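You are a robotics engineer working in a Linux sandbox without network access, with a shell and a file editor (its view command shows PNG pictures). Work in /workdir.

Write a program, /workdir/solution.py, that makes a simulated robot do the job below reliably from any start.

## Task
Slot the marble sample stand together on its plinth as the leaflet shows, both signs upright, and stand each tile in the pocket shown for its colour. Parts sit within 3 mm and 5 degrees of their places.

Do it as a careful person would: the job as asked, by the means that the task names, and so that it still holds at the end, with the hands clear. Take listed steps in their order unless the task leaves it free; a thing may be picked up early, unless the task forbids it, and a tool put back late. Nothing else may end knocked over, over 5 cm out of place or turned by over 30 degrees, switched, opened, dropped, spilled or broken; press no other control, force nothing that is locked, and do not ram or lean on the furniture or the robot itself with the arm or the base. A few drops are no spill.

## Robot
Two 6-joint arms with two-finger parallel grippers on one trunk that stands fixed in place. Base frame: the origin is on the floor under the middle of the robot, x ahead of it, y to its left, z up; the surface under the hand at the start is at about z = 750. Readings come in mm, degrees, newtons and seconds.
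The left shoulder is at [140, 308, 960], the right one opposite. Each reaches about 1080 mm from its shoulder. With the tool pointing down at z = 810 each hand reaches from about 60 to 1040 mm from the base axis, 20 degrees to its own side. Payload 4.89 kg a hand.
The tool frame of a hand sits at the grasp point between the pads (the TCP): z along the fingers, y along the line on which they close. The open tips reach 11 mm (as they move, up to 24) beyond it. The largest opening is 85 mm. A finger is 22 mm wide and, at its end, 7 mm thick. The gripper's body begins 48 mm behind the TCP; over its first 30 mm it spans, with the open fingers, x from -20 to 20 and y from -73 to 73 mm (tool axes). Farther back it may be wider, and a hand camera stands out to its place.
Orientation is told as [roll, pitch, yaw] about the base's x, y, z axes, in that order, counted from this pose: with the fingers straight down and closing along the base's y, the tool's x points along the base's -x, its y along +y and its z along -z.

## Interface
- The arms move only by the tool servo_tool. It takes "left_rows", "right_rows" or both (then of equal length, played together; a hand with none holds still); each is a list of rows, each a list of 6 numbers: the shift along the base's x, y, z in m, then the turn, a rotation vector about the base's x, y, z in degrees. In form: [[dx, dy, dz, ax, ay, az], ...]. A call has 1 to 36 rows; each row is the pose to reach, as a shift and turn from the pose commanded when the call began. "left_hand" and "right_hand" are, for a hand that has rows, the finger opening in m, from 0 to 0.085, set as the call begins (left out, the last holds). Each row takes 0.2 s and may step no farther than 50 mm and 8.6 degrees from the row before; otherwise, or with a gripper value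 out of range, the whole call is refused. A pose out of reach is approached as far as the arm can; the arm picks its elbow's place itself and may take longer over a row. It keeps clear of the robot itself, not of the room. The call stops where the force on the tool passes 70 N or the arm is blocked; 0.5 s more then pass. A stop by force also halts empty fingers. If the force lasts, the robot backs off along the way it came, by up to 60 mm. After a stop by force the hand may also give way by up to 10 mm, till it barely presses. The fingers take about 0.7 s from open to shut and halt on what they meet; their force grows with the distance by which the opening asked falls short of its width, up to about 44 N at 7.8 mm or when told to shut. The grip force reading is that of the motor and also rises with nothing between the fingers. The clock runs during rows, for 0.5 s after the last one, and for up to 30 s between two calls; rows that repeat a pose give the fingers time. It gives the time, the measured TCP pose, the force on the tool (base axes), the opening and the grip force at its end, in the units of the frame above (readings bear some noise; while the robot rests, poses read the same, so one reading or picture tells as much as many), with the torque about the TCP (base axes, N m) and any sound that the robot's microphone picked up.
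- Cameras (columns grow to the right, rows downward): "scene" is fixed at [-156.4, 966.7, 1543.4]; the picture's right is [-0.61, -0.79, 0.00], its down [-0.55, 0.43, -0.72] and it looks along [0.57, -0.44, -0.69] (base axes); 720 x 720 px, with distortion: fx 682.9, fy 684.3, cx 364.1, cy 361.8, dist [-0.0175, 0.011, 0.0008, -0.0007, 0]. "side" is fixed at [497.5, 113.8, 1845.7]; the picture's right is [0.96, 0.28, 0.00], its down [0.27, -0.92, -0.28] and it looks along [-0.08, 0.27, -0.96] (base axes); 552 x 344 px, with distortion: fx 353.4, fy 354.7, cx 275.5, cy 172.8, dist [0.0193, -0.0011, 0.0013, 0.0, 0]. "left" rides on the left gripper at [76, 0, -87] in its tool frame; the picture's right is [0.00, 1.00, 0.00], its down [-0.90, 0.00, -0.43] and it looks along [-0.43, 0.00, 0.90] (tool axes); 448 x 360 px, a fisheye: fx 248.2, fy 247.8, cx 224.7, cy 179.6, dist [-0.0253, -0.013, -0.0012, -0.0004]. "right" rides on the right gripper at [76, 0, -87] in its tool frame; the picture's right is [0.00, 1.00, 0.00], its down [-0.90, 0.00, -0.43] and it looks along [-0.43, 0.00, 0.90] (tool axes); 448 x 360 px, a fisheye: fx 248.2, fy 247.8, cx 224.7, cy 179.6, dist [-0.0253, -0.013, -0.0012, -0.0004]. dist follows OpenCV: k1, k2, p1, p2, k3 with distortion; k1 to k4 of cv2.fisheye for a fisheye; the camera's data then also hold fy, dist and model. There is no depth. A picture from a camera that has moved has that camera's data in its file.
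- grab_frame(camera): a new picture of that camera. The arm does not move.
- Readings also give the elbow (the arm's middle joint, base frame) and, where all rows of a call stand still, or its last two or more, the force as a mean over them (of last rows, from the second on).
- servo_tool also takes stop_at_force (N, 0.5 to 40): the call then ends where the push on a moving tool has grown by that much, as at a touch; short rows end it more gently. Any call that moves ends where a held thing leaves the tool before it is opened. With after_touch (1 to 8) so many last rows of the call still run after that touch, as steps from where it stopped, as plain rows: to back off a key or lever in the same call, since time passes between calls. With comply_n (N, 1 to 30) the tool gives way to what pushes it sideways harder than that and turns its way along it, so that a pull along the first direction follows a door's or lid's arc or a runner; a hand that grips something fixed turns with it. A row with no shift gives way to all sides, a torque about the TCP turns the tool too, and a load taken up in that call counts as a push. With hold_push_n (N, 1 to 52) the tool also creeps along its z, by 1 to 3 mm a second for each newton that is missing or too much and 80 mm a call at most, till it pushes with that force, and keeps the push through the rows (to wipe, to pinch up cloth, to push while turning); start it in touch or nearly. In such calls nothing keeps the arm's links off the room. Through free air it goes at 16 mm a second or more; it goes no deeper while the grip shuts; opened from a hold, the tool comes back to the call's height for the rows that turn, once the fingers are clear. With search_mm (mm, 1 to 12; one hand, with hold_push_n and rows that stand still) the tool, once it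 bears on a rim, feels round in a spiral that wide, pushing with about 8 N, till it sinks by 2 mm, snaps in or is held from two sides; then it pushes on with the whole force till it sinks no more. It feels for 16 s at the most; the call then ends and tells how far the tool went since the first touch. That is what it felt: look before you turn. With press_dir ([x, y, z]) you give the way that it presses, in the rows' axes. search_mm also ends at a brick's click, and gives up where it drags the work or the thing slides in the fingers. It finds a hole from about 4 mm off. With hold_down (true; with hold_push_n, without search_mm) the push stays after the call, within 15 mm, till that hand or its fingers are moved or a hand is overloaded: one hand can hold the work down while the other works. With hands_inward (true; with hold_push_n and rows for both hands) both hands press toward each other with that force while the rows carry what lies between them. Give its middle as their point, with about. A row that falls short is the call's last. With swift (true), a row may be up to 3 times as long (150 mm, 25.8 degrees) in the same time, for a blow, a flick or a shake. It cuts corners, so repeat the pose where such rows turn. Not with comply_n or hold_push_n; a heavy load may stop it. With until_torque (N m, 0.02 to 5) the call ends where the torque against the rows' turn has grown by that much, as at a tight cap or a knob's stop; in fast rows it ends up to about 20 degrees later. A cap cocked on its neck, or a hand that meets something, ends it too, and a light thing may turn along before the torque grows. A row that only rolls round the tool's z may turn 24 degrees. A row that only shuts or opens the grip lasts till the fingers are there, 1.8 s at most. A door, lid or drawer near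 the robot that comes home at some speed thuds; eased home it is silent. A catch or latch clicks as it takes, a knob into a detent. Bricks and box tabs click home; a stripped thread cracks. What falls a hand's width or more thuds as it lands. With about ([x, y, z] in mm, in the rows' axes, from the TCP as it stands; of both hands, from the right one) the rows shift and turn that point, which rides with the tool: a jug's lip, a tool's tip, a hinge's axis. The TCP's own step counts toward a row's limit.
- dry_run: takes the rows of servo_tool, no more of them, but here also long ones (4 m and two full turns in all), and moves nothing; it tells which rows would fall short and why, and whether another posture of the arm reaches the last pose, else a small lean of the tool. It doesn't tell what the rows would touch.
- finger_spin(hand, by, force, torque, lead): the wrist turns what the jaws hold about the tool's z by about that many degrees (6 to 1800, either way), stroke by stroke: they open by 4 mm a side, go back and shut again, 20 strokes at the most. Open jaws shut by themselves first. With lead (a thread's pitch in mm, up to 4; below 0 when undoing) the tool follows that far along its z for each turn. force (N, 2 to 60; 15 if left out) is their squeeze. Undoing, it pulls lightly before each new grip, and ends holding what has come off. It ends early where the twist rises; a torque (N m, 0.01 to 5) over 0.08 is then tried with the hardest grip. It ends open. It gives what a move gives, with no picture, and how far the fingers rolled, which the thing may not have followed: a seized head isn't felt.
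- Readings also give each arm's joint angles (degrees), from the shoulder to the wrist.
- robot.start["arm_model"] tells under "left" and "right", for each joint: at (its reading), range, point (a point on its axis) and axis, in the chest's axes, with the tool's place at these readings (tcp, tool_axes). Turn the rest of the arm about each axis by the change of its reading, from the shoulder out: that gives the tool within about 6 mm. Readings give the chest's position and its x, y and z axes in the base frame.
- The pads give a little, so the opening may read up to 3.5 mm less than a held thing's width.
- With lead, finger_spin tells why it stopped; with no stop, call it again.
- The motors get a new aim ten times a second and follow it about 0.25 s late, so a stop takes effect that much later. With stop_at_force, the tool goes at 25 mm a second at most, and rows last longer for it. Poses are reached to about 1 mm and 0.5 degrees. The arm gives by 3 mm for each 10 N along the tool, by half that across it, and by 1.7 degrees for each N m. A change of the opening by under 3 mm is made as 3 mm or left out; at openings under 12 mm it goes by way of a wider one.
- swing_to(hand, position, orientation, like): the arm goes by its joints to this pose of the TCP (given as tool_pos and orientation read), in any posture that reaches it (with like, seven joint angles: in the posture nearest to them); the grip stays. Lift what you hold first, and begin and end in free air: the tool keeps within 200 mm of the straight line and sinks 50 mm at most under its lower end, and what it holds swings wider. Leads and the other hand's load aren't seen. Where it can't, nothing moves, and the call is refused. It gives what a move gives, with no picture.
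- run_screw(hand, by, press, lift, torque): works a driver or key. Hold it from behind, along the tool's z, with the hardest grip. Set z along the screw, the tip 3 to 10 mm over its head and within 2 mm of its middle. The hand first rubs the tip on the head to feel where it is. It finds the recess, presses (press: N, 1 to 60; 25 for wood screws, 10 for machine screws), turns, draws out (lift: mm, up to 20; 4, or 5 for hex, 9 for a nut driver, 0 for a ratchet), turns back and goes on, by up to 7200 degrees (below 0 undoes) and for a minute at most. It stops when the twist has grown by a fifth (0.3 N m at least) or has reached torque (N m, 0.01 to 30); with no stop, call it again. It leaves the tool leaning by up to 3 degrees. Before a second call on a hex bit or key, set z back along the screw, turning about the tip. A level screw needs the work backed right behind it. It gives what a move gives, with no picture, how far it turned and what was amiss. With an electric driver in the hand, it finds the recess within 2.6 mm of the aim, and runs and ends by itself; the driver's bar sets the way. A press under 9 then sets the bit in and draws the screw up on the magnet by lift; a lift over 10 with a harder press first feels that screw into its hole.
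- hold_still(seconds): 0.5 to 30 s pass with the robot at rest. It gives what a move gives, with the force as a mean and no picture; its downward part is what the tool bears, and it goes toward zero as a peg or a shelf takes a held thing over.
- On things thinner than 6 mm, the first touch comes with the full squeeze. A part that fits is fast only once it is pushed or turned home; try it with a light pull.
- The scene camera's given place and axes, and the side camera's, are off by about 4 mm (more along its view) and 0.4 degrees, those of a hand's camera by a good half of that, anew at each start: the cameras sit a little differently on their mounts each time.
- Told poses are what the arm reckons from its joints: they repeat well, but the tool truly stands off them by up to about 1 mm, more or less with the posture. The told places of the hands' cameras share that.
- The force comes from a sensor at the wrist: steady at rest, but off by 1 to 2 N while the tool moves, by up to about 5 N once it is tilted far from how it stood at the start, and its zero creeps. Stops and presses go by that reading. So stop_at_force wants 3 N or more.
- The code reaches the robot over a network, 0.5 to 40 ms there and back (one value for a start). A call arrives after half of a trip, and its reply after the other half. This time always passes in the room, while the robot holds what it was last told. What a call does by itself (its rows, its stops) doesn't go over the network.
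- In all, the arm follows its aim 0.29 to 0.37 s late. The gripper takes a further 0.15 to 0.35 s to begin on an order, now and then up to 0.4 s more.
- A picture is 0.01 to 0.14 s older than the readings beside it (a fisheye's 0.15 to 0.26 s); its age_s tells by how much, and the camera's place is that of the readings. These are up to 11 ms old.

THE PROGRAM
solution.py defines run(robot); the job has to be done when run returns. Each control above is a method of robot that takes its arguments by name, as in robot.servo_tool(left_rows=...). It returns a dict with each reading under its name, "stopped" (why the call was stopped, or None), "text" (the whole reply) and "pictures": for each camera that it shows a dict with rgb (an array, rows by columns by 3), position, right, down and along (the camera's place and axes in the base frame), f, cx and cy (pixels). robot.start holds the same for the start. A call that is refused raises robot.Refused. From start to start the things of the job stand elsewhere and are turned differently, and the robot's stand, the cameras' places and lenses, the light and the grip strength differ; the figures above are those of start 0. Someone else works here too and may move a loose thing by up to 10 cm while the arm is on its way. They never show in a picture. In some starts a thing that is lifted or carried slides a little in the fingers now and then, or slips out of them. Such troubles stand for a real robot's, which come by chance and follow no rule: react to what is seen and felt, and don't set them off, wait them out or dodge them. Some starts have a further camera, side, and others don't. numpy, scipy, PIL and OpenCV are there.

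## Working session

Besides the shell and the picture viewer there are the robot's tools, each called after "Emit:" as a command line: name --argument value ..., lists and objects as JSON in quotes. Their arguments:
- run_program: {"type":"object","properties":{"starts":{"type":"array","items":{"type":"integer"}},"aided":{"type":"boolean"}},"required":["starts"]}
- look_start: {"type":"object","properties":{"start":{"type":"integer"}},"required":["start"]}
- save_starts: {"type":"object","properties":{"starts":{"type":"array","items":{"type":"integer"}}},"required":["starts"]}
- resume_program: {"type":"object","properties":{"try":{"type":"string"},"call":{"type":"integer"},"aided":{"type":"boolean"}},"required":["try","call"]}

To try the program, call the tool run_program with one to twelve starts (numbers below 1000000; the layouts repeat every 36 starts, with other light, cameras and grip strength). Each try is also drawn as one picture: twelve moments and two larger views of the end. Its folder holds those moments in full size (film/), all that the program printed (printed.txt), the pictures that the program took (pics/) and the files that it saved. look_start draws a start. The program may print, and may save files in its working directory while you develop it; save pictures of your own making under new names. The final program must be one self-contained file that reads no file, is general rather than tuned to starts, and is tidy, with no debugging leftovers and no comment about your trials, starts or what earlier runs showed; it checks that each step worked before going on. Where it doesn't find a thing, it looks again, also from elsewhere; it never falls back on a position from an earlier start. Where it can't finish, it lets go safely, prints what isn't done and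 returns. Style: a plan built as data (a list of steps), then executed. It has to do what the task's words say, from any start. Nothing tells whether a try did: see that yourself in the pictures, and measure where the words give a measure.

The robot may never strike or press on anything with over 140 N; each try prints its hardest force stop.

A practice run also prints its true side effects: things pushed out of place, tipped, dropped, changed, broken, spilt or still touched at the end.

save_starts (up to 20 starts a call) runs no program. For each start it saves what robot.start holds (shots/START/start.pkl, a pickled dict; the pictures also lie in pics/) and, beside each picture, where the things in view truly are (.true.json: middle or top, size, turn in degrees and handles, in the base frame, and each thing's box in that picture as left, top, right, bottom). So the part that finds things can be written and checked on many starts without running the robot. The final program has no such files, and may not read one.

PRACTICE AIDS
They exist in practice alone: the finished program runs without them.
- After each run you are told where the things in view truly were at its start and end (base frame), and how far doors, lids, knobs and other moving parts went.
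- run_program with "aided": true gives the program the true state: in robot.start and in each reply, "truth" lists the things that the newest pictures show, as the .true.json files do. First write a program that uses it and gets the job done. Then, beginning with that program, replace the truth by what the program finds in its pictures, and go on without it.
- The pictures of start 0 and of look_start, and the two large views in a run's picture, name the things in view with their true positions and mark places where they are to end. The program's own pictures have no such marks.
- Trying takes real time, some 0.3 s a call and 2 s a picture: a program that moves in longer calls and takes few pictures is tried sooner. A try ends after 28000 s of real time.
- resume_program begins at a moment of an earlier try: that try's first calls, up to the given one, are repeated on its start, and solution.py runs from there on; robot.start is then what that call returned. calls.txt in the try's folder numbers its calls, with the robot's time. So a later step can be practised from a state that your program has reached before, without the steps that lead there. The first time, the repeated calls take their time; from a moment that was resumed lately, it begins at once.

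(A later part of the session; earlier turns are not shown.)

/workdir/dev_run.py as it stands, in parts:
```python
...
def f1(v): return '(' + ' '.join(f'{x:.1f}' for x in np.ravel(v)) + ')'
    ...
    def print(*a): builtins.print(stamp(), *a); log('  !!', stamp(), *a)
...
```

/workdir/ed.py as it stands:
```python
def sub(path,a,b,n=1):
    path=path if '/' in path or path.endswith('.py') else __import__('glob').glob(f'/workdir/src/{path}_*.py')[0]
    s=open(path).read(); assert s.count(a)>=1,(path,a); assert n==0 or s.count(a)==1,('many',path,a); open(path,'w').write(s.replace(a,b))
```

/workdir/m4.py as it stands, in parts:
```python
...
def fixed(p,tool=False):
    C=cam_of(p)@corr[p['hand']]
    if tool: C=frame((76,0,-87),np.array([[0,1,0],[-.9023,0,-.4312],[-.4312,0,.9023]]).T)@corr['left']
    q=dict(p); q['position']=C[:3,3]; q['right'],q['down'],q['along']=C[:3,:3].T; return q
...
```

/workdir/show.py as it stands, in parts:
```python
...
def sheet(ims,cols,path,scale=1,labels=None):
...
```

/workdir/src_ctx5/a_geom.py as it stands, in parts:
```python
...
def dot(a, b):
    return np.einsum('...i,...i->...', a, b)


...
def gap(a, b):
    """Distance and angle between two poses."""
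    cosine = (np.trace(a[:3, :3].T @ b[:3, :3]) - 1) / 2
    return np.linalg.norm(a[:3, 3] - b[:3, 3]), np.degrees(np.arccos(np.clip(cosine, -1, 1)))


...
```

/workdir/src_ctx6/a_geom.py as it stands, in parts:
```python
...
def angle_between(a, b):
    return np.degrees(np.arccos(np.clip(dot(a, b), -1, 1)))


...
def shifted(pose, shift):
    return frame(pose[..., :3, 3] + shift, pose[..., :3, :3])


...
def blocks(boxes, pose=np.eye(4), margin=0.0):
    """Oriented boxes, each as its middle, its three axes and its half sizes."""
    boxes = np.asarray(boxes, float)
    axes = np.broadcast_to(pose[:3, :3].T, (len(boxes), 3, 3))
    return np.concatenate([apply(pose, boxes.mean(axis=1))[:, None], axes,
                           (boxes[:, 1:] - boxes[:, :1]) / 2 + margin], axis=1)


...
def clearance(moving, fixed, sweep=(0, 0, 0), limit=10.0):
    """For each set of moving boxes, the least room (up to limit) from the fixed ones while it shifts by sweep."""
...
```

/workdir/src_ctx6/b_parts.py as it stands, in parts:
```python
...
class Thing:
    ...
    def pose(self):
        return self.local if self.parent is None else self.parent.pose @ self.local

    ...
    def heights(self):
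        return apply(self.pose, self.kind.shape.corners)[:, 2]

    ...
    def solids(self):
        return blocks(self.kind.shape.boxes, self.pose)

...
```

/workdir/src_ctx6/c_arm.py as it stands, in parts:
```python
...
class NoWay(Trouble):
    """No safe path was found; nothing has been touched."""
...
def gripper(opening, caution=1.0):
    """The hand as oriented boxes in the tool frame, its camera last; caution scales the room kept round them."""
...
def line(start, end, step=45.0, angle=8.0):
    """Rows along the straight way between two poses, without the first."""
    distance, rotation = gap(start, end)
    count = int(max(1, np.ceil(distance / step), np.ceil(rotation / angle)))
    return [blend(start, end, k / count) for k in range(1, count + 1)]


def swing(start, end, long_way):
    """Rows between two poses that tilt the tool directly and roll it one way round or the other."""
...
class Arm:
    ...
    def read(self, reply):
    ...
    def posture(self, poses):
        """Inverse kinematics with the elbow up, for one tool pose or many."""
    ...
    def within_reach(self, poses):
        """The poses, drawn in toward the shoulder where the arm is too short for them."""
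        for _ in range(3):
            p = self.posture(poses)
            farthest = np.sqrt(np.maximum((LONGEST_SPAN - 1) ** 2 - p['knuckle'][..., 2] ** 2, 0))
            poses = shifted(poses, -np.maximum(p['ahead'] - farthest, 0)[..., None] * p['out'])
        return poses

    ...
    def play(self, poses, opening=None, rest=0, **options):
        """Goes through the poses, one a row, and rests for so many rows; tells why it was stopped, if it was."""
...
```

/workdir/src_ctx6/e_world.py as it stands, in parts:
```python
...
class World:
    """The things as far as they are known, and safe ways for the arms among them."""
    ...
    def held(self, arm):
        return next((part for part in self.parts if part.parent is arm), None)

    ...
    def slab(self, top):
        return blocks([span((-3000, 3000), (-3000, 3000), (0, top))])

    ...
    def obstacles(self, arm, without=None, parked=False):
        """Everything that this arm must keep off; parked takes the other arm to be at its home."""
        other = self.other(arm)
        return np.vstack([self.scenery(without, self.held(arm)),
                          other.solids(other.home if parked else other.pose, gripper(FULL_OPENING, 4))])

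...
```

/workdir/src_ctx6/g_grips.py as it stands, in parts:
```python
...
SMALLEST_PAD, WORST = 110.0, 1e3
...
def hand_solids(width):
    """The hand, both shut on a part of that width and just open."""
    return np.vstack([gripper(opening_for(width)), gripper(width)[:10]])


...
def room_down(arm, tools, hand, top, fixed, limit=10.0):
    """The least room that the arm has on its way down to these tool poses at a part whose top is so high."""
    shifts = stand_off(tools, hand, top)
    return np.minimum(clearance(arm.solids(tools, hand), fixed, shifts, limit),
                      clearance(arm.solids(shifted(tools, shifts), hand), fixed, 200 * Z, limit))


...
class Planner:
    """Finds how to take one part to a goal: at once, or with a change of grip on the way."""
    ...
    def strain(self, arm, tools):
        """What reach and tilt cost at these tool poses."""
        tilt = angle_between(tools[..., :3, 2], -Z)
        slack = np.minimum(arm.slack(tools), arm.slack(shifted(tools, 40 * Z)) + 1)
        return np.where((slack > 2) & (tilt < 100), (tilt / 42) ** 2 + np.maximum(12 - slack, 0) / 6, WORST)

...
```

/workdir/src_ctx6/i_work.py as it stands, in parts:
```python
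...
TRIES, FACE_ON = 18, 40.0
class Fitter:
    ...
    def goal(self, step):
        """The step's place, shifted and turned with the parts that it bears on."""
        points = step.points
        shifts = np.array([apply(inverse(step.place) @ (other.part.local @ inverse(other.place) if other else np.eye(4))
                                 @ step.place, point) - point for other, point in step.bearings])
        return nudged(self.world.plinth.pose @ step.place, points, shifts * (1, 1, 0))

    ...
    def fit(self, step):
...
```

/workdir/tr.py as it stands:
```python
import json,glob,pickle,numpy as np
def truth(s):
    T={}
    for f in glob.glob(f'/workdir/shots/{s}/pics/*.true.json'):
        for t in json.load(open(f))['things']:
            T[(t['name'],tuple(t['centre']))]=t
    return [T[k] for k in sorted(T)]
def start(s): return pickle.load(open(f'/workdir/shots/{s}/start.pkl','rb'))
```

```bash
cd /workdir && cat dev_log.py dev_run.py lib.py mock.py _p.py _a.py nt.sh build.py ed.py
```

```text
import pickle, time
LOG = dict(views=[], notes=[])
def instrument(robot):
    """keeps every picture with the world's state, and the robot's time"""
    robot.now = 0.0
    servo = robot.servo_tool
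    def servo2(**k):
        r = servo(**k); robot.now = r.get('time', 0); robot.last = r; robot.ncalls += 1
        if r['stopped']: print(f'   [{robot.now:.0f}s #{robot.ncalls}] stopped: {r["stopped"]}')
        return r
    robot.ncalls = 0
    robot.servo_tool = servo2
    def look(self, arm):
        r = robot.grab_frame(camera=arm.name); p = r['pictures'][arm.name]; robot.ncalls += 1
        LOG['views'].append(dict(hand=arm.name, pose=arm.pose, opening=arm.opening, pic=p, t=robot.now, call=robot.ncalls, state=snapshot(self), truth=r.get('truth')))
        v = View(p, arm); v.number = len(LOG['views']) - 1
        return v
    World.look = look
def snapshot(w):
    every = [w.plinth, w.leaflet, *w.trays, *w.parts]
    return dict(things=[(None if t.local is None else t.local.copy(), None if t.parent is None else t.parent.name) for t in every],
                arms=[(a.camera.local.copy(), a.balance.copy(), a.calibrated, a.pose.copy(), a.aim.copy(), a.opening) for a in w.arms])
def dump(robot, w):
    LOG['end'] = snapshot(w); LOG['start'] = robot.start
    pickle.dump(LOG, open('log.pkl', 'wb'))
def spy(cls, name, after):
    old = getattr(cls, name)
    def new(self, *a, **k):
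        r = old(self, *a, **k); after(self, r, *a, **k); return r
    setattr(cls, name, new)
def f1(v): return '(' + ' '.join(f'{x:.1f}' for x in np.ravel(v)) + ')'
def dp(a, b):
    d = inverse(a) @ b; return f1(d[:3, 3]) + f1(turn_of(d))
def log(*a): LOG['notes'].append(' '.join(map(str, a)))
def true_error(part):
    T = LOG['views'][-1]['truth']
    key = {'brass plate': 'plate', 'header sign': 'header'}.get(part.name, part.name.split()[0])
    T = [t for t in T or [] if key in t['name']]
    if not T or not part.known: return ''
    t = min(T, key=lambda t: np.linalg.norm(part.centre - t['centre']))
    return 'ERR' + f1((part.centre - t['centre']) @ part.pose[:3, :3]) + f't{t.get("tilt")}/{angle_between(np.abs(part.pose[2, :3]).max() * Z, Z):.0f}'
def watch(robot):
    def stamp(): return f'[{robot.now:.0f}s #{robot.ncalls} v{len(LOG["views"]) - 1}]'
    global print
    import builtins
    def print(*a): builtins.print(stamp(), *a); log('  !!', stamp(), *a)
    oi = World.__init__
    def init(self, r): oi(self, r); LOG['world'] = self
    World.__init__ = init
    def chosen(self, r, step):
        part, t = r
        log(stamp(), step.label, t.arm.name[0], 'final' if t.final else 'STAGE', f'c{t.cost:.1f} w{t.width:.0f} drop{t.drop} tip', f1(apply(t.hold, (0, 0, tip_reach(t.width)))), 'way', f1(t.hold[:3, 2]))
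        self.cur = step
    spy(Fitter, 'choose', chosen)
    of = Fitter.fit
    def fit(self, step):
        w = self.world; LOG['steps'].append(dict(call=robot.ncalls, label=step.label, state=snapshot(w), fitted=[w.parts.index(p) for p in LOG['order']]))
        self.cur = step; of(self, step); LOG['order'].append(step.part)
    Fitter.fit = fit
    spy(Scout, 'read_leaflet', lambda self, r: (LOG.update(colours=r), log(stamp(), 'surveyed', [t.name for t in (*self.world.trays, *self.world.parts) if not t.known])))
    spy(Scout, 'seek', lambda self, r, around: log('  ', stamp(), 'seek', [p.name for p in (*self.world.trays, *self.world.parts) if not p.known]))
    oj = Scout.judge
    def judge(self, *a): r = oj(self, *a); self.merits = getattr(self, 'merits', [])[-12:] + [r]; return r
    Scout.judge = judge
    oc = Scout.confirm
    def confirm(self, part, views):
        before = part.pose
        try: oc(self, part, views)
        finally:
            if part.known: log('  ', stamp(), f'confirm {self.merits[-1]:.2f}', dp(before, part.pose), f'z{part.heights.min() - 750:.1f} tilt{angle_between(np.abs(part.pose[2, :3]).max() * Z, Z):.1f}', true_error(part))
            else: log('  ', stamp(), f'confirm {self.merits[-1]:.2f} gone')
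    Scout.confirm = confirm
    spy(Fitter, 'pick', lambda self, r, part, t: log('  ', stamp(), f'held w{t.arm.opening:.1f} F', f1(t.arm.force)))
    oh = Scout.follow_held
    def follow_held(self, view, part):
        a = part.local; e = true_error(part); r = oh(self, view, part); d = part.local @ inverse(a)
        log('  ', stamp(), f'in hand {r:.2f}', f1(d[:3, 3]) + f1(turn_of(d)), e if max(gap(d, np.eye(4))) > 1 else '', true_error(part)); return r
    Scout.follow_held = follow_held
    ofs = Scout.fit_stand
    def fit_stand(self, views, pose):
        r = ofs(self, views, pose); log('        ', stamp(), f'stand {r:.2f}', dp(pose, self.world.plinth.pose)); return r
    Scout.fit_stand = fit_stand
    def res(self, r, arm, unloaded, points):
        part = self.world.held(arm); g = self.goal(self.cur)
        log('     ', stamp(), f'give {r:.1f} F', f1(arm.force - unloaded[0]), 'M', f1(10 * (arm.moment - unloaded[1])), 'at', f1(apply(inverse(g) @ part.pose, self.cur.points) - self.cur.points))
    spy(Fitter, 'resisted', res)
    def checked(self, r, step, views):
        n = 1 + 3 * len(step.rims); part = step.part
        log('  ', stamp(), f'seat {step.label} {r} {self.merits[-n]:.2f}/{max(self.merits[-n:]):.2f}', dp(self.world.plinth.pose @ step.place, part.pose), true_error(part))
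    spy(Scout, 'check_seat', checked)
real_run = run
def run(robot):
    instrument(robot); watch(robot); LOG['steps'], LOG['order'] = [], []
    try: real_run(robot)
    except Exception:
        import traceback; print(traceback.format_exc()[-700:])
    finally:
        w = LOG.pop('world'); LOG.pop('order'); dump(robot, w); open('notes.txt', 'w').write('\n'.join(LOG['notes']) + '\n')
import os; os.environ["OMP_NUM_THREADS"]=os.environ["OPENBLAS_NUM_THREADS"]="1"
import build,time,pickle,glob,sys,os
open('/tmp/sol_%d.py'%os.getpid(),'w').write(build.source())
exec(compile(build.source(),'/tmp/sol_%d.py'%os.getpid(),'exec'))
from show import sheet
import tr
np.set_printoptions(precision=2,suppress=True,linewidth=200)
class FakeRobot:
    def __init__(s,st): s.start=st
def draw(im,view,kind,pose,sc=1,col=(0,255,0)):
    P=apply(pose,kind.shape.points); P=P[~hidden(blocks(kind.shape.boxes,pose),view.eye,P)]
    for q in (view.project(P)+.5)*sc-.5: cv2.circle(im,tuple(np.round(np.clip(q,-999,9999)*16).astype(int)),10,col,-1,cv2.LINE_AA,4)
def canvas(view,sc=1): return cv2.resize(np.clip(view.rgb,0,255).astype(np.uint8),None,fx=sc,fy=sc,interpolation=cv2.INTER_CUBIC)
def kind_of(name):
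    for k,v in (('plinth',PLINTH),('side',SIDE),('rail',RAIL),('header',HEADER),('plate',PLATE)):
        if k in name: return v
    return TILES[name.split()[0]] if 'tile' in name else None
def load_survey(s,run='008'):
    st,pics=pickle.load(open(f'runs/{run}_start{s}/survey.pkl','rb')); w=World(FakeRobot(st)); V=[]
    for h,T,o,p,tag in pics:
        a=w.arms[h=='right']; a.pose=T; a.opening=o; v=View(p,a); v.tag=tag; v.hand=h; V.append(v)
    return w,V
def show_all(views,things,path='v/a.png',sc=1.6,cols=2):
    ims=[]
    for v in views:
        im=canvas(v,sc)
        for t,ch in outline(v,things).items():
            for q in (v.project(apply(t.pose,t.kind.shape.points[ch]))+.5)*sc-.5: cv2.circle(im,tuple(np.round(q*16).astype(int)),9,(0,255,255),-1,cv2.LINE_AA,4)
        ims.append(im)
    sheet(ims,cols,path)
def calibrated_(s):
    w,V=load_survey(s); ov=[v for v in V if v.tag in('over','cal')]
    r=max(Finder(PLINTH,PLINTH.rests[0],ov,[750.],w.random).search(np.array([500,200,0]),1000),key=lambda x:x[0]); w.plinth.put(r[1])
    free={w.plinth:np.array([5,5,.3,.1,.1,3])}; w.plinth.local[2,3]=750
    for a in w.arms: free[a.camera]=np.array([2.5,2.5,2.5,.25,.25,.25])
    refine(V,[w.plinth],free); return w,V
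def room(s):
    T={t['name']:np.array(t['centre'],float) for t in tr.truth(s)}
    a,b=T['red marble tile'],T['white marble tile']; ex=unit((b-a)*(1,1,0)); ey=np.cross(Z,ex)
    return frame((a+b)/2*(1,1,0)+750*Z,np.array([ex,ey,Z]).T)
def rect(v,T,xs,ys,res):
    x=np.arange(*xs,res); y=np.arange(ys[1],ys[0],-res)
    P=np.stack(np.broadcast_arrays(x[None],y[:,None],0.),-1); px=v.project(apply(T,P))
    return np.clip(v.colours(px)*v.framed(px)[...,None],0,255).astype(np.uint8)
def restore(w,state):
    every=[w.plinth,w.leaflet,*w.trays,*w.parts]; par={'plinth':w.plinth,'left':w.arms[0],'right':w.arms[1],None:None}
    for t,(l,p) in zip(every,state['things']): t.local=None if l is None else l.copy(); t.parent=par[p]
    for a,(c,b,cal,pose,aim,o) in zip(w.arms,state['arms']): a.camera.local=c.copy(); a.balance=b; a.calibrated=cal; a.pose=pose; a.aim=aim; a.opening=o
def load(run,s):
    L=pickle.load(open(f'runs/{run:03d}_start{s}/log.pkl','rb')); w=World(FakeRobot(L['start'])); restore(w,L['end']); return w,L
def view_of(w,L,k,state=True):
    e=L['views'][k]; a=w.arms[e['hand']=='right']
    if state: restore(w,e['state'])
    a.pose=e['pose']; a.opening=e['opening']; return View(e['pic'],a)
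def against_truth(w,s,T=None):
    T=T or tr.truth(s); o=[]
    for p in [w.plinth]+w.parts:
        if not p.known: o.append(p.name+' ?'); continue
        c=[x for x in T if kind_of(x['name']) is p.kind]
        if c:
            x=min(c,key=lambda x:np.linalg.norm(p.centre-x['centre'])); d=p.centre-x['centre']
            o.append(f"{p.name.split()[0]}({d[0]:.0f},{d[1]:.0f},{d[2]:.0f})"+(f"t{np.degrees(np.arccos(p.pose[2,2])):.0f}" if p.pose[2,2]<.9995 else ''))
    return ' '.join(o)
COLOURS=[['white','pink','yellow'],['red','green','blue'],['orange','purple','black']]
def describe(t,part,w):
    tool=t.target@t.hold; pick=part.pose@t.hold; I=inverse(w.plinth.pose)
    return (f"{t.arm.name[0]} {'final' if t.final else 'STAGE'} c{t.cost:.1f} w{t.width:.0f} tip{apply(inverse(part.kind.rests[0])@np.eye(4) if 0 else np.eye(4),apply(t.hold,(0,0,tip_reach(t.width)))).round().astype(int)} tilt{angle_between(pick[:3,2],-Z):.0f}/{angle_between(tool[:3,2],-Z):.0f} "
            f"cam{(apply(I@tool,CAMERA_MOUNT[:3,3])-apply(I,t.target[:3,3])).round().astype(int)} drop{t.drop}")
def after(w,L,k):
    """view k with the world as it was fitted to it (the state stored with the next picture)"""
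    restore(w,L['views'][k+1]['state'] if k+1<len(L['views']) else L['end']); return view_of(w,L,k,False)
def overlay(v,things,sc=2):
    im=canvas(v,sc)
    for t,ch in outline(v,things).items():
        for q in (v.project(apply(t.pose,t.kind.shape.points[ch]))+.5)*sc-.5: cv2.circle(im,tuple(np.round(q*16).astype(int)),10,(0,255,255),-1,cv2.LINE_AA,4)
    return im
def f1(v): return '(' + ' '.join(f'{x:.1f}' for x in np.ravel(v)) + ')'
from lib import *
class Mock:
    """kinematic stand-in for the robot"""
    class Refused(Exception): pass
    def __init__(s,n):
        s.start=dict(tr.start(n)); s.start['truth']=tr.truth(n); s.t=0; s.calls=0; s.pics=0
        s.arms={h:Arm(FakeRobot(s.start),h) for h in('left','right')}; s.rep=dict(s.start)
    def servo_tool(s,**k):
        h='left' if 'left_rows' in k else 'right'; a=s.arms[h]; rows=np.array(k[h+'_rows']); assert 1<=len(rows)<=36
        d=np.diff(np.vstack([np.zeros(6),rows]),axis=0)
        assert np.linalg.norm(d[:,:3],axis=1).max()<=.05,d
        R=Rotation.from_rotvec(np.vstack([np.zeros(3),rows[:,3:]]),degrees=True); assert np.degrees((R[1:]*R[:-1].inv()).magnitude()).max()<8.6
        s.worst=max(getattr(s,'worst',0),np.linalg.norm(d[:,3:],axis=1).max())
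        P=frame(a.pose[:3,3]+1000*rows[:,:3],turn(rows[:,3:])@a.pose[:3,:3]); assert a.slack(P).min()>-8,a.slack(P)
        a.pose=P[-1]; s.t+=.2*len(rows)+.6; s.calls+=1
        s.rep[h+'_tool_pos']=a.pose[:3,3]; s.rep[h+'_orientation']=Rotation.from_matrix(a.pose[:3,:3]@TOOL_DOWN).as_euler('xyz',degrees=True)
        if h+'_hand' in k: s.rep[h+'_grip_width']=1000*k[h+'_hand']
        s.rep['stopped']=None; return dict(s.rep)
    def grab_frame(s,camera): s.pics+=1; return s.start
# _p.py RUN WHAT N START... : executor on a kinematic mock. WHAT = all (whole plan) or a word of a step's label (that part lies flat at N random places)
from mock import *
run,what,N=int(sys.argv[1]),sys.argv[2],int(sys.argv[3])
World.look=lambda s,a:None
World.inspect=lambda *a,**k:None
for n in ('confirm','follow_held','follow_stand','fit_stand','find_missing'): setattr(Scout,n,lambda *a:None)
Scout.seated=lambda *a:True
def setup(s,i):
    w,L=load(run,s); rb=Mock(s); w.robot=rb; st=L['steps'][i]; restore(w,st['state']); plan=make_plan(COLOURS)
    for step,j in zip(plan,st['fitted']): step.part=w.parts[j]
    for a in w.arms: a.robot=rb; a.pose=a.aim=rb.arms[a.name].pose=a.pose; rb.rep[a.name+'_tool_pos']=a.pose[:3,3]; rb.rep[a.name+'_orientation']=Rotation.from_matrix(a.pose[:3,:3]@TOOL_DOWN).as_euler('xyz',degrees=True)
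    f=Fitter(w,Scout(w)); old=rb.servo_tool; f.notes=[]
    def sv(**k):
        r=old(**k); h='left' if 'left_rows' in k else 'right'
        if h+'_hand' in k and not any(k[h+'_rows'][0]) and len(k[h+'_rows'])==1 and 1000*k[h+'_hand']<f.w: r[h+'_grip_width']=rb.rep[h+'_grip_width']=f.w
        return r
    rb.servo_tool=sv; oc=f.choose; os_=f.seize
    def choose(step):
        t0=time.time()
        try: p,t=oc(step)
        except NoWay: f.notes.append('NOWAY'); raise KeyError
        f.notes.append(f"{t.arm.name[0]}{'F' if t.final else 'H' if t.onward else 'S'}{t.cost:.0f}"+(f"({time.time()-t0:.0f}s)" if time.time()-t0>4 else '')); return p,t
    def seize(part,t,*a): f.w=t.width; return os_(part,t,*a)
    f.choose,f.seize=choose,seize
    return w,L,f,plan,rb
for s in map(int,sys.argv[4:]):
    if what=='all':
        w,L,f,plan,rb=setup(s,0)
        for st in plan: f.fit(st); f.notes.append('|')
        f.withdraw(); print(s,''.join(f.notes),f'{rb.t:.0f}s',flush=True); continue
    rng=np.random.default_rng(s)
    for n in range(N):
        i=rng.choice([k for k,st in enumerate(make_plan(COLOURS)) if what in st.label]); w,L,f,plan,rb=setup(s,i); step=plan[i]
        part=next(p for p in w.loose if p.kind is step.kind); a,b=part.centre,(w.plinth.pose@step.place)[:3,3]; part.local=None
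        rest=min(part.kind.rests,key=lambda r:apply(r,part.kind.shape.centre)[2]+rng.random()*2)
        for _ in range(5000):
            xy=a+(b-a)*rng.random()+rng.normal(size=3)*35; z=rng.choice([0,12,20]); g=Thing('g',part.kind,frame((*xy[:2],750+z+.1),turn(rng.uniform(0,360)*Z))@rest)
            F=w.scenery()
            if clearance(g.solids,F)>-.3 and clearance(beam(g.centre-Z,g.centre,20,20,X)[None],F,-(g.centre[2]-750-z+1)*Z)<0: break
        else: continue
        part.put(g.pose); where=f1(apply(inverse(w.plinth.pose),g.centre).round())
        try: f.fit(step); r='ok'
        except (KeyError,Trouble) as e: r='FAIL'
        print(s,step.label,where,' '.join(f.notes),r,flush=True)
src=open('_p.py').read()
pre,post=src.split("for s in map(int,sys.argv[4:]):")
exec(pre)
def spy(cls,name,after):
    old=getattr(cls,name)
    def new(self,*a,**k):
        r=old(self,*a,**k); after(self,r,*a,**k); return r
    setattr(cls,name,new)
spy(Planner,'by_other_hand',lambda self,r,picks,puts: print('  hand',{a.name:int((c<WORST).sum()) for a,c in picks.items()},len(r)))
spy(Planner,'shared',lambda self,r,*a: print('  shared',r.sum(),end=''))
spy(Planner,'stages',lambda self,r,*a: print('  stages',len(r),len(list(self.bare_spots())),end=''))
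spy(Planner,'by_stage',lambda self,r,*a: print('  by_stage',[round(o.cost) for o in r][:5]))
spy(Planner,'meeting',lambda self,r,*a: print('  meeting',None if r is None else f1(r[:3,3])))
def rt(self,r,arm,goal,o):
    if r is None:
        for p in (arm.aim,goal): q=arm.posture(p); print('  route',arm.name,f1(p[:3,3]),f1(p[:3,2]),{k:round(float(q[k])) for k in ('roll','lean','bend','stretch')})
        raise KeyError
spy(World,'route',rt)
exec("for s in map(int,sys.argv[4:]):"+post)
#!/bin/bash
# nt.sh RUNDIR PATTERN [N]: the notes of the step(s) that match
awk -v p="$2" '/^\[/{on=($0~p)} on' runs/$1/notes.txt | head -${3:-30} | sed 's/  */ /g; s/-0\.0/0/g; s/0\.0/0/g' | cut -c1-150
import glob,sys
def source(extra=(),upto='z'):
    fs=[f for f in sorted(glob.glob('/workdir/src/?_*.py')) if f.split('/')[-1][0]<=upto]+list(extra)
    return '\n\n'.join(open(f).read().rstrip()+'\n' for f in fs)
if __name__=='__main__':
    open('/workdir/solution.py','w').write(source(sys.argv[1:]))
def sub(path,a,b,n=1):
    path=path if '/' in path or path.endswith('.py') else __import__('glob').glob(f'/workdir/src/{path}_*.py')[0]
    s=open(path).read(); assert s.count(a)>=1,(path,a); assert n==0 or s.count(a)==1,('many',path,a); open(path,'w').write(s.replace(a,b))
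```

```bash
cd /workdir && cat env.sh; (time timeout 550 python _a.py 14 header 5 19) 2>&1 | cut -c1-260 | tail -40
```

```text
export OMP_NUM_THREADS=1 OPENBLAS_NUM_THREADS=1
19 the header sign (264.0 -103.0 3.0) NOWAY FAIL
19 the header sign (321.0 -168.0 3.0) NOWAY FAIL
19 the header sign (241.0 -58.0 3.0) NOWAY FAIL
  stages 6 6  by_stage [524, 514, 513, 517, 519]
  shared 446  stages 46 6  by_stage [7, 7, 7, 7, 5]
  meeting (600.5 91.4 914.6)
  hand {'left': 4} 1
  stages 13 6  by_stage [4]
  route right (561.8 62.4 966.8) (0.6 0.2 -0.7) {'roll': 81, 'lean': -11, 'bend': 174, 'stretch': 475}
  route right (549.0 280.6 813.9) (-0.4 0.2 -0.9) {'roll': 115, 'lean': 28, 'bend': 92, 'stretch': 770}
19 the header sign (335.0 -170.0 3.0) lH18 rS4 FAIL
  stages 6 6  by_stage [524, 514, 513, 517, 518]
  shared 446  stages 46 6  by_stage [7, 7, 7, 7, 5]
  meeting (562.1 102.9 915.6)
  hand {'left': 8} 1
  stages 13 6  by_stage [5]
19 the header sign (368.0 -190.0 3.0) lH18 rS5 lF0 ok

real	0m10.316s
user	0m10.180s
sys	0m0.132s
```

```bash
cd /workdir && cat >> lib.py <<'EOF'
def plan_view(w,extra=(),path='v/a.png',sc=0.8,mark=None):
    im=np.full((int(1100*sc),int(1300*sc),3),255,np.uint8)
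    def px(p): return np.int32(np.stack([(750-p[...,1])*sc,(1100-p[...,0])*sc],-1))
    def poly(solids,col):
        for s in solids:
            C=s[0]+np.array(list(itertools.product((-1,1),repeat=3)))*s[4]@s[1:4]
            cv2.polylines(im,[cv2.convexHull(px(C))],True,col,1)
    for t in w.things: poly(t.solids,(255,0,0) if t is mark else (0,0,0))
    for s in extra: poly(s,(0,120,255))
    for a in w.arms: cv2.circle(im,tuple(map(int,px(a.base))),20,(0,0,255),2)
    if path: cv2.imwrite(path,im[...,::-1])
    return im
EOF
cat > _b.py <<'EOF'
src=open('_p.py').read()
pre,post=src.split("for s in map(int,sys.argv[4:]):")
exec(pre)
op=Planner.plan; ims=[]
def plan(self,goal,drops=(0,)):
    r=op(self,goal,drops)
    if r is None:
        w=self.world; ims.append(plan_view(w,path=None,sc=.5,mark=self.part)); sheet(ims,2,'v/a.png')
        for arm in w.arms:
            tools=self.part.pose@self.grips.tools; st=self.strain(arm,tools); ok=(st<WORST)&(np.abs(tools[:,2,1])<.8)
            room=room_down(arm,tools[ok],hand_solids(50.),self.part.heights.max(),self.fixed[arm],5) if ok.any() else np.array([-99])
            print(arm.name,ok.sum(),np.sort(room)[::-1][:6],[t.known for t in w.trays])
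    return r
Planner.plan=plan
exec("for s in map(int,sys.argv[4:]):"+post)
EOF
python _b.py 14 header 3 19 1 2>&1 | cut -c1-200
```

```text
left 124 [-6.35 -6.35 -6.95 -6.95 -7.59 -7.59] [True, True]
right 62 [-8.89 -8.89 -9.87 -9.87 -9.95 -9.95] [True, True]
19 the header sign (264.0 -103.0 3.0) NOWAY FAIL
left 124 [-5.91 -5.91 -6.09 -6.09 -6.47 -6.47] [True, True]
right 88 [-5.91 -5.91 -6.09 -6.09 -6.47 -6.47] [True, True]
19 the header sign (321.0 -168.0 3.0) NOWAY FAIL
left 124 [-6.65 -6.65 -6.66 -6.66 -7.11 -7.11] [True, True]
right 40 [ -7.11  -7.11  -7.79  -7.79 -10.82 -10.82] [True, True]
19 the header sign (241.0 -58.0 3.0) NOWAY FAIL
1 the header sign (282.0 101.0 15.0) rH16 lS3 rF0 ok
1 the header sign (266.0 120.0 15.0) rH15 lS3 rF0 ok
left 0 [-99] [True, True]
right 124 [-13.76 -13.76 -14.59 -14.59 -15.15 -15.15] [True, True]
1 the header sign (128.0 162.0 3.0) NOWAY FAIL
```

View /workdir/v/a.png

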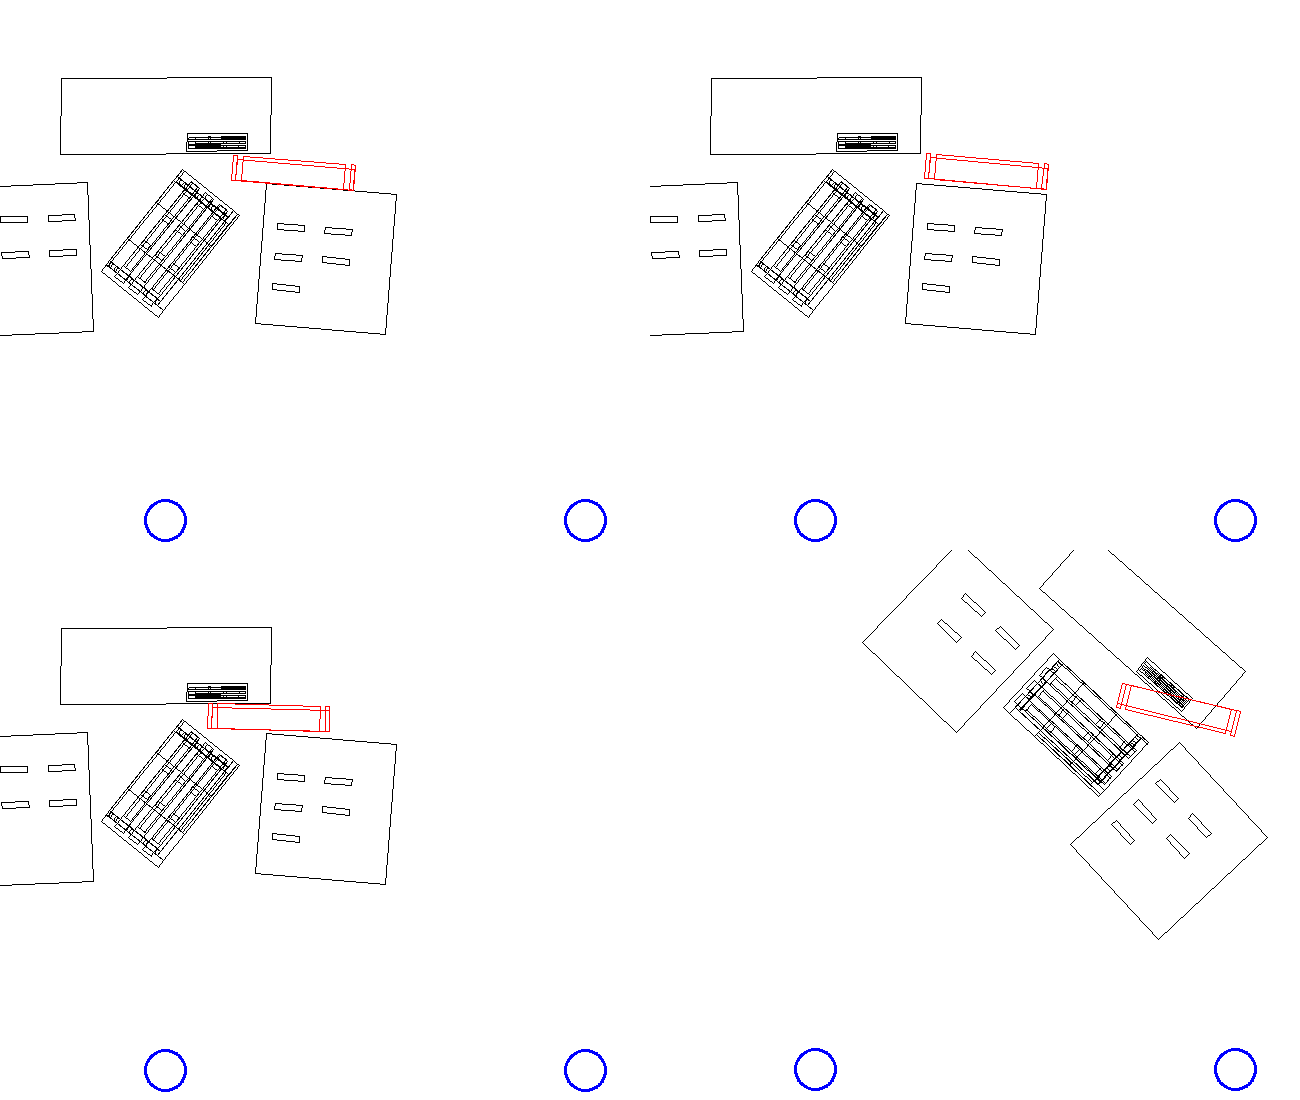

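```bash
cd /workdir && python - <<'EOF'
from ed import sub
sub('c','''    """One arm: its kinematics, its latest readings and the pose last commanded (aim)."""''','''    """One arm: its kinematics, its latest readings, the pose last commanded (aim) and those it lately failed to get to."""''')
sub('c','''self.balance, self.calibrated, self.holding = np.ones(3), False, 0.0''','''self.balance, self.calibrated, self.holding, self.missed = np.ones(3), False, 0.0, []''')
sub('e','''        if way is None:
            raise NoWay(f'the {arm.name} arm finds no free way')''','''        if way is None:
            arm.missed.append(goal)
            raise NoWay(f'the {arm.name} arm finds no free way')''')
sub('g','''        """What reach and tilt cost at these tool poses."""
        tilt = angle_between(tools[..., :3, 2], -Z)
        slack = np.minimum(arm.slack(tools), arm.slack(shifted(tools, 40 * Z)) + 1)
        return np.where((slack > 2) & (tilt < 100), (tilt / 42) ** 2 + np.maximum(12 - slack, 0) / 6, WORST)''','''        """What reach, tilt and earlier failures cost at these tool poses."""
        tilt = angle_between(tools[..., :3, 2], -Z)
        slack = np.minimum(arm.slack(tools), arm.slack(shifted(tools, 40 * Z)) + 1)
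        failures = sum((np.linalg.norm(tools[..., :2, 3] - pose[:2, 3], axis=-1) < 60)
                       & (dot(tools[..., :3, :3], pose[:3, :3]).sum(axis=-1) > 2.8) for pose in arm.missed)
        return np.where((slack > 2) & (tilt < 100), (tilt / 42) ** 2 + np.maximum(12 - slack, 0) / 6 + 8 * failures, WORST)''')
sub('i','''        except Trouble:
            arm.play([], opening)
            arm.play(line(arm.aim, start, 15))
            raise''','''        except Trouble:
            arm.missed.append(rows[-1])
            arm.play([], opening)
            arm.play(line(arm.aim, start, 15))
            raise''')
sub('i','''    def fit(self, step):
        for _ in range(TRIES):''','''    def fit(self, step):
        for arm in self.world.arms:
            arm.missed.clear()
        for _ in range(TRIES):''')
EOF
sed -i 's/        raise KeyError$//' _a.py; . ./env.sh; (timeout 550 python _p.py 14 header 8 19 0 | cut -c1-200) & (timeout 550 python _p.py 14 all 0 2 0 11 3 16 | cut -c1-200); wait
```

```text
2 lF1|lF1|lF1|lF1|lF0|lS10lF3|lF0|lF2|lF2|lF8|lF2|lF2|lF8|lF2|lF2|lF8| 481s
0 lF1|lF0|lF0|lF1|lF0|lS9lF3|lF0|lF0|lF0|lF5|lF0|lF0|lF5|lF0|lF0|lF5| 471s
the purple tile: the left arm finds no free way
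11 rF1|rF3|lF3|lF1|lF0|lF0|rF0|rF3|lF0|lF5rF8|lF3|lF2|rF8|rF3|rF5|lS5lF5| 500s
3 lF1|lF0|lF0|lF1|lF0|lF0|lF0|lF0|lF0|lF5|lF0|lF0|lF5|lF0|lF0|lF5| 419s
19 the header sign (264.0 -103.0 3.0) NOWAY FAIL
19 the header sign (321.0 -168.0 3.0) NOWAY FAIL
19 the header sign (241.0 -58.0 3.0) NOWAY FAIL
the header sign: the right arm finds no free way
the header sign: the right arm finds no free way
the header sign: the right arm finds no free way
the header sign: the right arm finds no free way
the header sign: the right arm finds no free way
the header sign: the right arm finds no free way
the header sign: the right arm finds no free way
the header sign: the right arm finds no free way
the header sign: the right arm finds no free way
the header sign: the right arm finds no free way
the header sign: the right arm finds no free way
the header sign: the right arm finds no free way
the header sign: the right arm finds no free way
the header sign: the right arm finds no free way
the header sign: the right arm finds no free way
the header sign: the right arm finds no free way
the header sign: the right arm finds no free way
19 the header sign (335.0 -170.0 3.0) lH18 rS4 rS12 rS20 rS28 rS36 rS44 rS52 rS60 rS68 rS76 rS84 rS92 rS100 rS108 rS116 rS124 rS132 FAIL
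19 the header sign (368.0 -190.0 3.0) lH18 rS5 lF0 ok
19 the header sign (342.0 -147.0 3.0) lH18 rS5 lF0 ok
19 the header sign (325.0 -163.0 3.0) lH19 rS4 lF0 ok
19 the header sign (308.0 -92.0 3.0) lH18 rS5 lF0 ok
0 the header sign (-72.0 204.0 14.0) lH15 rS3 lF0 ok
0 the header sign (-89.0 246.0 14.0) lH16 rS3 lF0 ok
0 the header sign (-86.0 281.0 14.0) lH16 rS3 lF0 ok
0 the header sign (-56.0 311.0 14.0) NOWAY FAIL
0 the header sign (-126.0 269.0 2.0) lH16 rS3 lF0 ok
0 the header sign (-68.0 222.0 14.0) lH16 rS3 lF0 ok
0 the header sign (-35.0 130.0 2.0) lH16 rS3 lF0 ok
0 the header sign (-71.0 226.0 14.0) lH16 rS3 lF0 okTraceback (most recent call last):
  File "/workdir/_p.py", line 28, in <module>
    w,L,f,plan,rb=setup(s,0)
                  ~~~~~^^^^^
  File "/workdir/_p.py", line 9, in setup
    w,L=load(run,s); rb=Mock(s); w.robot=rb; st=L['steps'][i]; restore(w,st['state']); plan=make_plan(COLOURS)
        ~~~~^^^^^^^
  File "/workdir/lib.py", line 50, in load
    L=pickle.load(open(f'runs/{run:03d}_start{s}/log.pkl','rb')); w=World(FakeRobot(L['start'])); restore(w,L['end']); return w,L
                  ~~~~^^^^^^^^^^^^^^^^^^^^^^^^^^^^^^^^^^^^^^^^^
FileNotFoundError: [Errno 2] No such file or directory: 'runs/014_start16/log.pkl'
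```

```bash
cd /workdir && cat > _a.py <<'EOF'
src=open('_p.py').read()
pre,post=src.split("for s in map(int,sys.argv[4:]):")
exec(pre)
orr=World.route; seen=[0]
def route(self,arm,goal,opening):
    r=orr(self,arm,goal,opening)
    if r is None and seen[0]<2:
        seen[0]+=1
        for p in (arm.aim,goal): q=arm.posture(p); print('  route',arm.name,f1(p[:3,3]),f1(p[:3,2]),{k:round(float(q[k])) for k in ('roll','lean','bend','stretch')})
        start,load,fixed=arm.aim,self.held(arm),self.obstacles(arm); hand=np.vstack([gripper(round(opening))]+([blocks(load.kind.shape.boxes,load.local)] if load else []))
        top=max([self.table]+[p.heights.max() for p in self.loose]); below=np.vstack([fixed,self.slab(min(top,self.table+160))])
        def room(poses,solids): return clearance(arm.solids(poses,hand),solids,np.diff(poses[:,:3,3],axis=0,append=poses[-1:,:3,3]),30).min()
        for level in np.arange(min(start[2,3],goal[2,3]),self.table+520,48):
            ends=[shifted(p,max(level-p[2,3],0)*Z) for p in (start,goal)]
            up,down=(np.array([a]+line(a,b,40)) for a,b in ((start,ends[0]),(ends[1],goal)))
            o=[f'{level:.0f}']+['same' if np.allclose(arm.within_reach(l),l) else f'{room(arm.within_reach(l),fixed):.0f}' for l in (up,down)]
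            for lw in (0,1):
                ac=arm.within_reach(np.array([ends[0]]+swing(*ends,lw))); P=arm.posture(ac)
                o.append(f"| droll{np.abs(np.diff(P['roll'])).max():.0f} slack{arm.slack(ac).min():.0f} room{room(ac,below):.0f}")
            print('    ',*o)
    return r
World.route=route
exec("for s in map(int,sys.argv[4:]):"+post)
EOF
. ./env.sh; (timeout 550 python _a.py 14 header 4 19 | cut -c1-200 | uniq | head -30) ; (timeout 550 python _a.py 14 all 0 11 | cut -c1-200)
```

```text
19 the header sign (264.0 -103.0 3.0) NOWAY FAIL
19 the header sign (321.0 -168.0 3.0) NOWAY FAIL
19 the header sign (241.0 -58.0 3.0) NOWAY FAIL
  route right (561.8 62.4 966.8) (0.6 0.2 -0.7) {'roll': 81, 'lean': -11, 'bend': 174, 'stretch': 475}
  route right (549.0 280.6 813.9) (-0.4 0.2 -0.9) {'roll': 115, 'lean': 28, 'bend': 92, 'stretch': 770}
     814 same same | droll5 slack11 room-69 | droll353 slack-9 room-109
     862 same same | droll5 slack9 room-25 | droll353 slack-9 room-76
     910 same same | droll5 slack6 room9 | droll353 slack-9 room-44
     958 same same | droll5 slack2 room18 | droll353 slack-9 room-12
     1006 same 11 | droll5 slack0 room8 | droll353 slack-9 room-19
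     1054 same -16 | droll5 slack0 room-26 | droll353 slack-9 room-37
     1102 same -34 | droll5 slack0 room-43 | droll353 slack-9 room-34
     1150 same -43 | droll5 slack0 room-35 | droll353 slack-9 room-32
     1198 same -48 | droll5 slack0 room-52 | droll353 slack-9 room-43
     1246 same -53 | droll5 slack0 room-65 | droll353 slack-9 room-30
the header sign: the right arm finds no free way
  route right (561.8 62.4 966.8) (0.6 0.2 -0.7) {'roll': 81, 'lean': -11, 'bend': 174, 'stretch': 475}
  route right (549.0 280.6 813.9) (-0.4 0.2 -0.9) {'roll': 115, 'lean': 28, 'bend': 92, 'stretch': 770}
     814 same same | droll5 slack11 room-69 | droll353 slack-9 room-109
     862 same same | droll5 slack9 room-25 | droll353 slack-9 room-76
     910 same same | droll5 slack6 room9 | droll353 slack-9 room-44
     958 same same | droll5 slack2 room18 | droll353 slack-9 room-12
     1006 same 11 | droll5 slack0 room8 | droll353 slack-9 room-19
     1054 same -16 | droll5 slack0 room-26 | droll353 slack-9 room-37
     1102 same -34 | droll5 slack0 room-43 | droll353 slack-9 room-34
     1150 same -43 | droll5 slack0 room-35 | droll353 slack-9 room-32
     1198 same -48 | droll5 slack0 room-52 | droll353 slack-9 room-43
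     1246 same -53 | droll5 slack0 room-65 | droll353 slack-9 room-30
the header sign: the right arm finds no free way
19 the header sign (335.0 -170.0 3.0) lH18 rS4 rS12 rS20 rS28 rS36 rS44 rS52 rS60 rS68 rS76 rS84 rS92 rS100 rS108 rS116 rS124 rS132 FAIL
  route left (713.9 22.0 922.1) (-0.1 -0.0 -1.0) {'roll': -146, 'lean': -4, 'bend': 97, 'stretch': 710}
  route left (565.5 -185.3 836.8) (-0.0 0.0 -1.0) {'roll': -6, 'lean': 0, 'bend': 114, 'stretch': 687}
     837 same same | droll8 slack25 room-27 | droll354 slack-7 room-22
     885 same same | droll8 slack25 room-24 | droll354 slack-7 room-20
     933 same same | droll8 slack25 room-21 | droll354 slack-7 room-14
     981 same same | droll8 slack25 room6 | droll354 slack-7 room6
     1029 same same | droll8 slack19 room9 | droll354 slack-7 room7
     1077 same same | droll8 slack11 room-10 | droll354 slack-7 room-9
     1125 same same | droll8 slack3 room-15 | droll354 slack-7 room-15
     1173 8 -16 | droll8 slack0 room-15 | droll354 slack-7 room-15
     1221 8 -16 | droll8 slack0 room5 | droll354 slack-7 room1
     1269 8 -16 | droll8 slack0 room30 | droll354 slack-7 room28
the purple tile: the left arm finds no free way
11 rF1|rF3|lF3|lF1|lF0|lF0|rF0|rF3|lF0|lF5rF8|lF3|lF2|rF8|rF3|rF5|lS5lF5| 500s
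```

```bash
cd /workdir && python - <<'EOF'
from ed import sub
sub('e','''        for level in np.arange(min(start[2, 3], goal[2, 3]), self.table + 520, 12):
''','''        levels = np.arange(min(start[2, 3], goal[2, 3]), self.table + 520, 12)
        for room, level in itertools.product((22 if load else 12, 7), levels):
''')
sub('e','''(22 if load else 12) if far or gap(*ends)[1] > 10 else 0)):''','''room if far or gap(*ends)[1] > 10 else 0)):''')
EOF
. ./env.sh; ls runs | grep 014; (for k in plate side ; do timeout 280 python _p.py 14 $k 8 19 0 11| cut -c1-150; done) > /tmp/o1 2>&1 & (for k in rail tile; do timeout 280 python _p.py 14 $k 8 19 0 11 | cut -c1-150; done) > /tmp/o2 2>&1; wait; cat /tmp/o1 /tmp/o2
```

```text
014_start0
014_start1
014_start11
014_start14
014_start19
014_start2
014_start26
014_start3
014_start30
014_start5
014_start7
014_start9
the brass plate: the right arm finds no free way
19 the brass plate (52.0 -77.0 23.0) lH14 rS2 rS4 lF1 ok
19 the brass plate (22.0 -126.0 3.0) NOWAY FAIL
19 the brass plate (48.0 -162.0 3.0) NOWAY FAIL
19 the brass plate (23.0 -73.0 23.0) NOWAY FAIL
19 the brass plate (5.0 -85.0 23.0) NOWAY FAIL
19 the brass plate (18.0 -144.0 3.0) NOWAY FAIL
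19 the brass plate (4.0 -38.0 23.0) NOWAY FAIL
19 the brass plate (-6.0 -40.0 23.0) NOWAY FAIL
0 the brass plate (32.0 -47.0 22.0) NOWAY FAIL
0 the brass plate (-18.0 35.0 22.0) NOWAY FAIL
0 the brass plate (-18.0 34.0 22.0) NOWAY FAIL
0 the brass plate (66.0 56.0 22.0) NOWAY FAIL
0 the brass plate (22.0 6.0 22.0) NOWAY FAIL
0 the brass plate (136.0 70.0 22.0) lH14 rS2 lF1 ok
0 the brass plate (8.0 3.0 22.0) NOWAY FAIL
0 the brass plate (-33.0 67.0 22.0) NOWAY FAIL
11 the brass plate (-34.0 -3.0 23.0) NOWAY FAIL
11 the brass plate (-7.0 -26.0 23.0) NOWAY FAIL
11 the brass plate (-24.0 97.0 3.0) NOWAY FAIL
11 the brass plate (-15.0 133.0 3.0) NOWAY FAIL
11 the brass plate (-58.0 123.0 3.0) NOWAY FAIL
11 the brass plate (23.0 -36.0 23.0) NOWAY FAIL
11 the brass plate (-30.0 140.0 3.0) NOWAY FAIL
11 the brass plate (-11.0 137.0 3.0) NOWAY FAIL
19 the right side (97.0 2.0 25.0) lF7 ok
19 the right side (115.0 -29.0 25.0) lS7 lF0 ok
19 the right side (104.0 -44.0 25.0) lS6 lF0 ok
19 the left side (-318.0 313.0 4.0) lF0 ok
19 the left side (-173.0 299.0 24.0) lF0 ok
19 the right side (132.0 -47.0 25.0) lF7 ok
19 the left side (-161.0 -31.0 5.0) lF0 ok
19 the right side (118.0 -53.0 25.0) lS6 lF0 ok
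0 the right side (77.0 59.0 25.0) lS6 lF0 ok
0 the right side (86.0 -0.0 25.0) lS11 lF1 ok
0 the right side (88.0 -32.0 25.0) lS11 lF1 ok
0 the left side (-99.0 -8.0 25.0) lF0 ok
0 the left side (-66.0 -84.0 25.0) lF0 ok
0 the right side (73.0 -32.0 25.0) lS8 lF0 ok
0 the right side (30.0 -69.0 25.0) lS11 lF1 ok
0 the right side (132.0 -56.0 25.0) lF8 ok
11 the left side (-84.0 -32.0 25.0) rF3 ok
11 the right side (144.0 -347.0 18.0) NOWAY FAIL
11 the left side (-72.0 10.0 25.0) rF3 ok
11 the right side (136.0 -326.0 18.0) NOWAY FAIL
11 the left side (-59.0 -33.0 25.0) rF3 ok
11 the left side (-74.0 -36.0 25.0) rF3 ok
11 the left side (-94.0 -36.0 25.0) rF3 ok
11 the right side (104.0 -46.0 25.0) lS8 lF0 ok
19 the front rail (-33.0 43.0 31.0) lF1 ok
19 the front rail (-41.0 -15.0 31.0) lF1 ok
19 the front rail (-67.0 -24.0 31.0) lF1 ok
19 the front rail (-81.0 16.0 32.0) lF1 ok
19 the front rail (-13.0 -10.0 31.0) lF1 ok
19 the back rail (-367.0 106.0 10.0) lS9 lF3 ok
0 the back rail (-6.0 -113.0 11.0) lS9 lF3 ok
0 the back rail (-121.0 -198.0 11.0) lS11 lF3 ok
0 the back rail (-32.0 -115.0 11.0) lS9 lF3 ok
0 the back rail (-39.0 -117.0 11.0) lS9 lF3 ok
0 the front rail (20.0 -101.0 11.0) lF1 ok
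0 the middle rail (190.0 243.0 23.0) lS8 lF3 ok
0 the middle rail (117.0 168.0 23.0) lS8 lF3 ok
0 the middle rail (146.0 322.0 23.0) lS8 lF3 ok
11 the front rail (309.0 -116.0 23.0) lF1 ok
11 the back rail (39.0 256.0 23.0) rS8 lF3 ok
11 the front rail (258.0 -89.0 23.0) lF1 ok
11 the front rail (51.0 -53.0 33.0) lF1 ok
11 the middle rail (192.0 -173.0 23.0) lF0 ok
11 the front rail (69.0 12.0 31.0) lF1 ok
11 the front rail (269.0 -160.0 23.0) lF1 ok
11 the back rail (-18.0 360.0 23.0) rS8 rF3 ok
Traceback (most recent call last):
  File "/workdir/_p.py", line 33, in <module>
    i=rng.choice([k for k,st in enumerate(make_plan(COLOURS)) if what in st.label]); w,L,f,plan,rb=setup(s,i); step=plan[i]
                                                                                                   ~~~~~^^^^^
  File "/workdir/_p.py", line 9, in setup
    w,L=load(run,s); rb=Mock(s); w.robot=rb; st=L['steps'][i]; restore(w,st['state']); plan=make_plan(COLOURS)
                                                ~~~~~~~~~~^^^
IndexError: list index out of range
19 the green tile (25.0 -110.0 5.0) lH19(9s) rS7 lF5 ok
19 the green tile (4.0 -114.0 5.0) lH19(7s) rS7 lF5 ok
19 the yellow tile (88.0 -115.0 5.0) lF5 ok
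19 the purple tile (79.0 -121.0 5.0) lH18(7s) rS7 lF5 ok
19 the purple tile (18.0 -149.0 5.0) lS10 lF5 ok
19 the white tile (56.0 -133.0 6.0) lF5 ok
19 the red tile (49.0 156.0 5.0) lS7 lF5 ok
19 the pink tile (-167.0 6.0 5.0) lS11(4s) lF5 ok
0 the yellow tile (62.0 160.0 17.0) lF4 ok
0 the purple tile (37.0 203.0 17.0) lH17(5s) rS6 lF5 ok
0 the yellow tile (9.0 169.0 17.0) lF5 ok
0 the orange tile (-53.0 111.0 6.0) lS9 lF5 ok
0 the green tile (98.0 167.0 17.0) lS10 lF5 ok
0 the red tile (-40.0 -113.0 5.0) lF5 ok
0 the blue tile (-9.0 -114.0 5.0) lS8 lF5 ok
0 the pink tile (1.0 -109.0 5.0) lS10 lF5 ok
```

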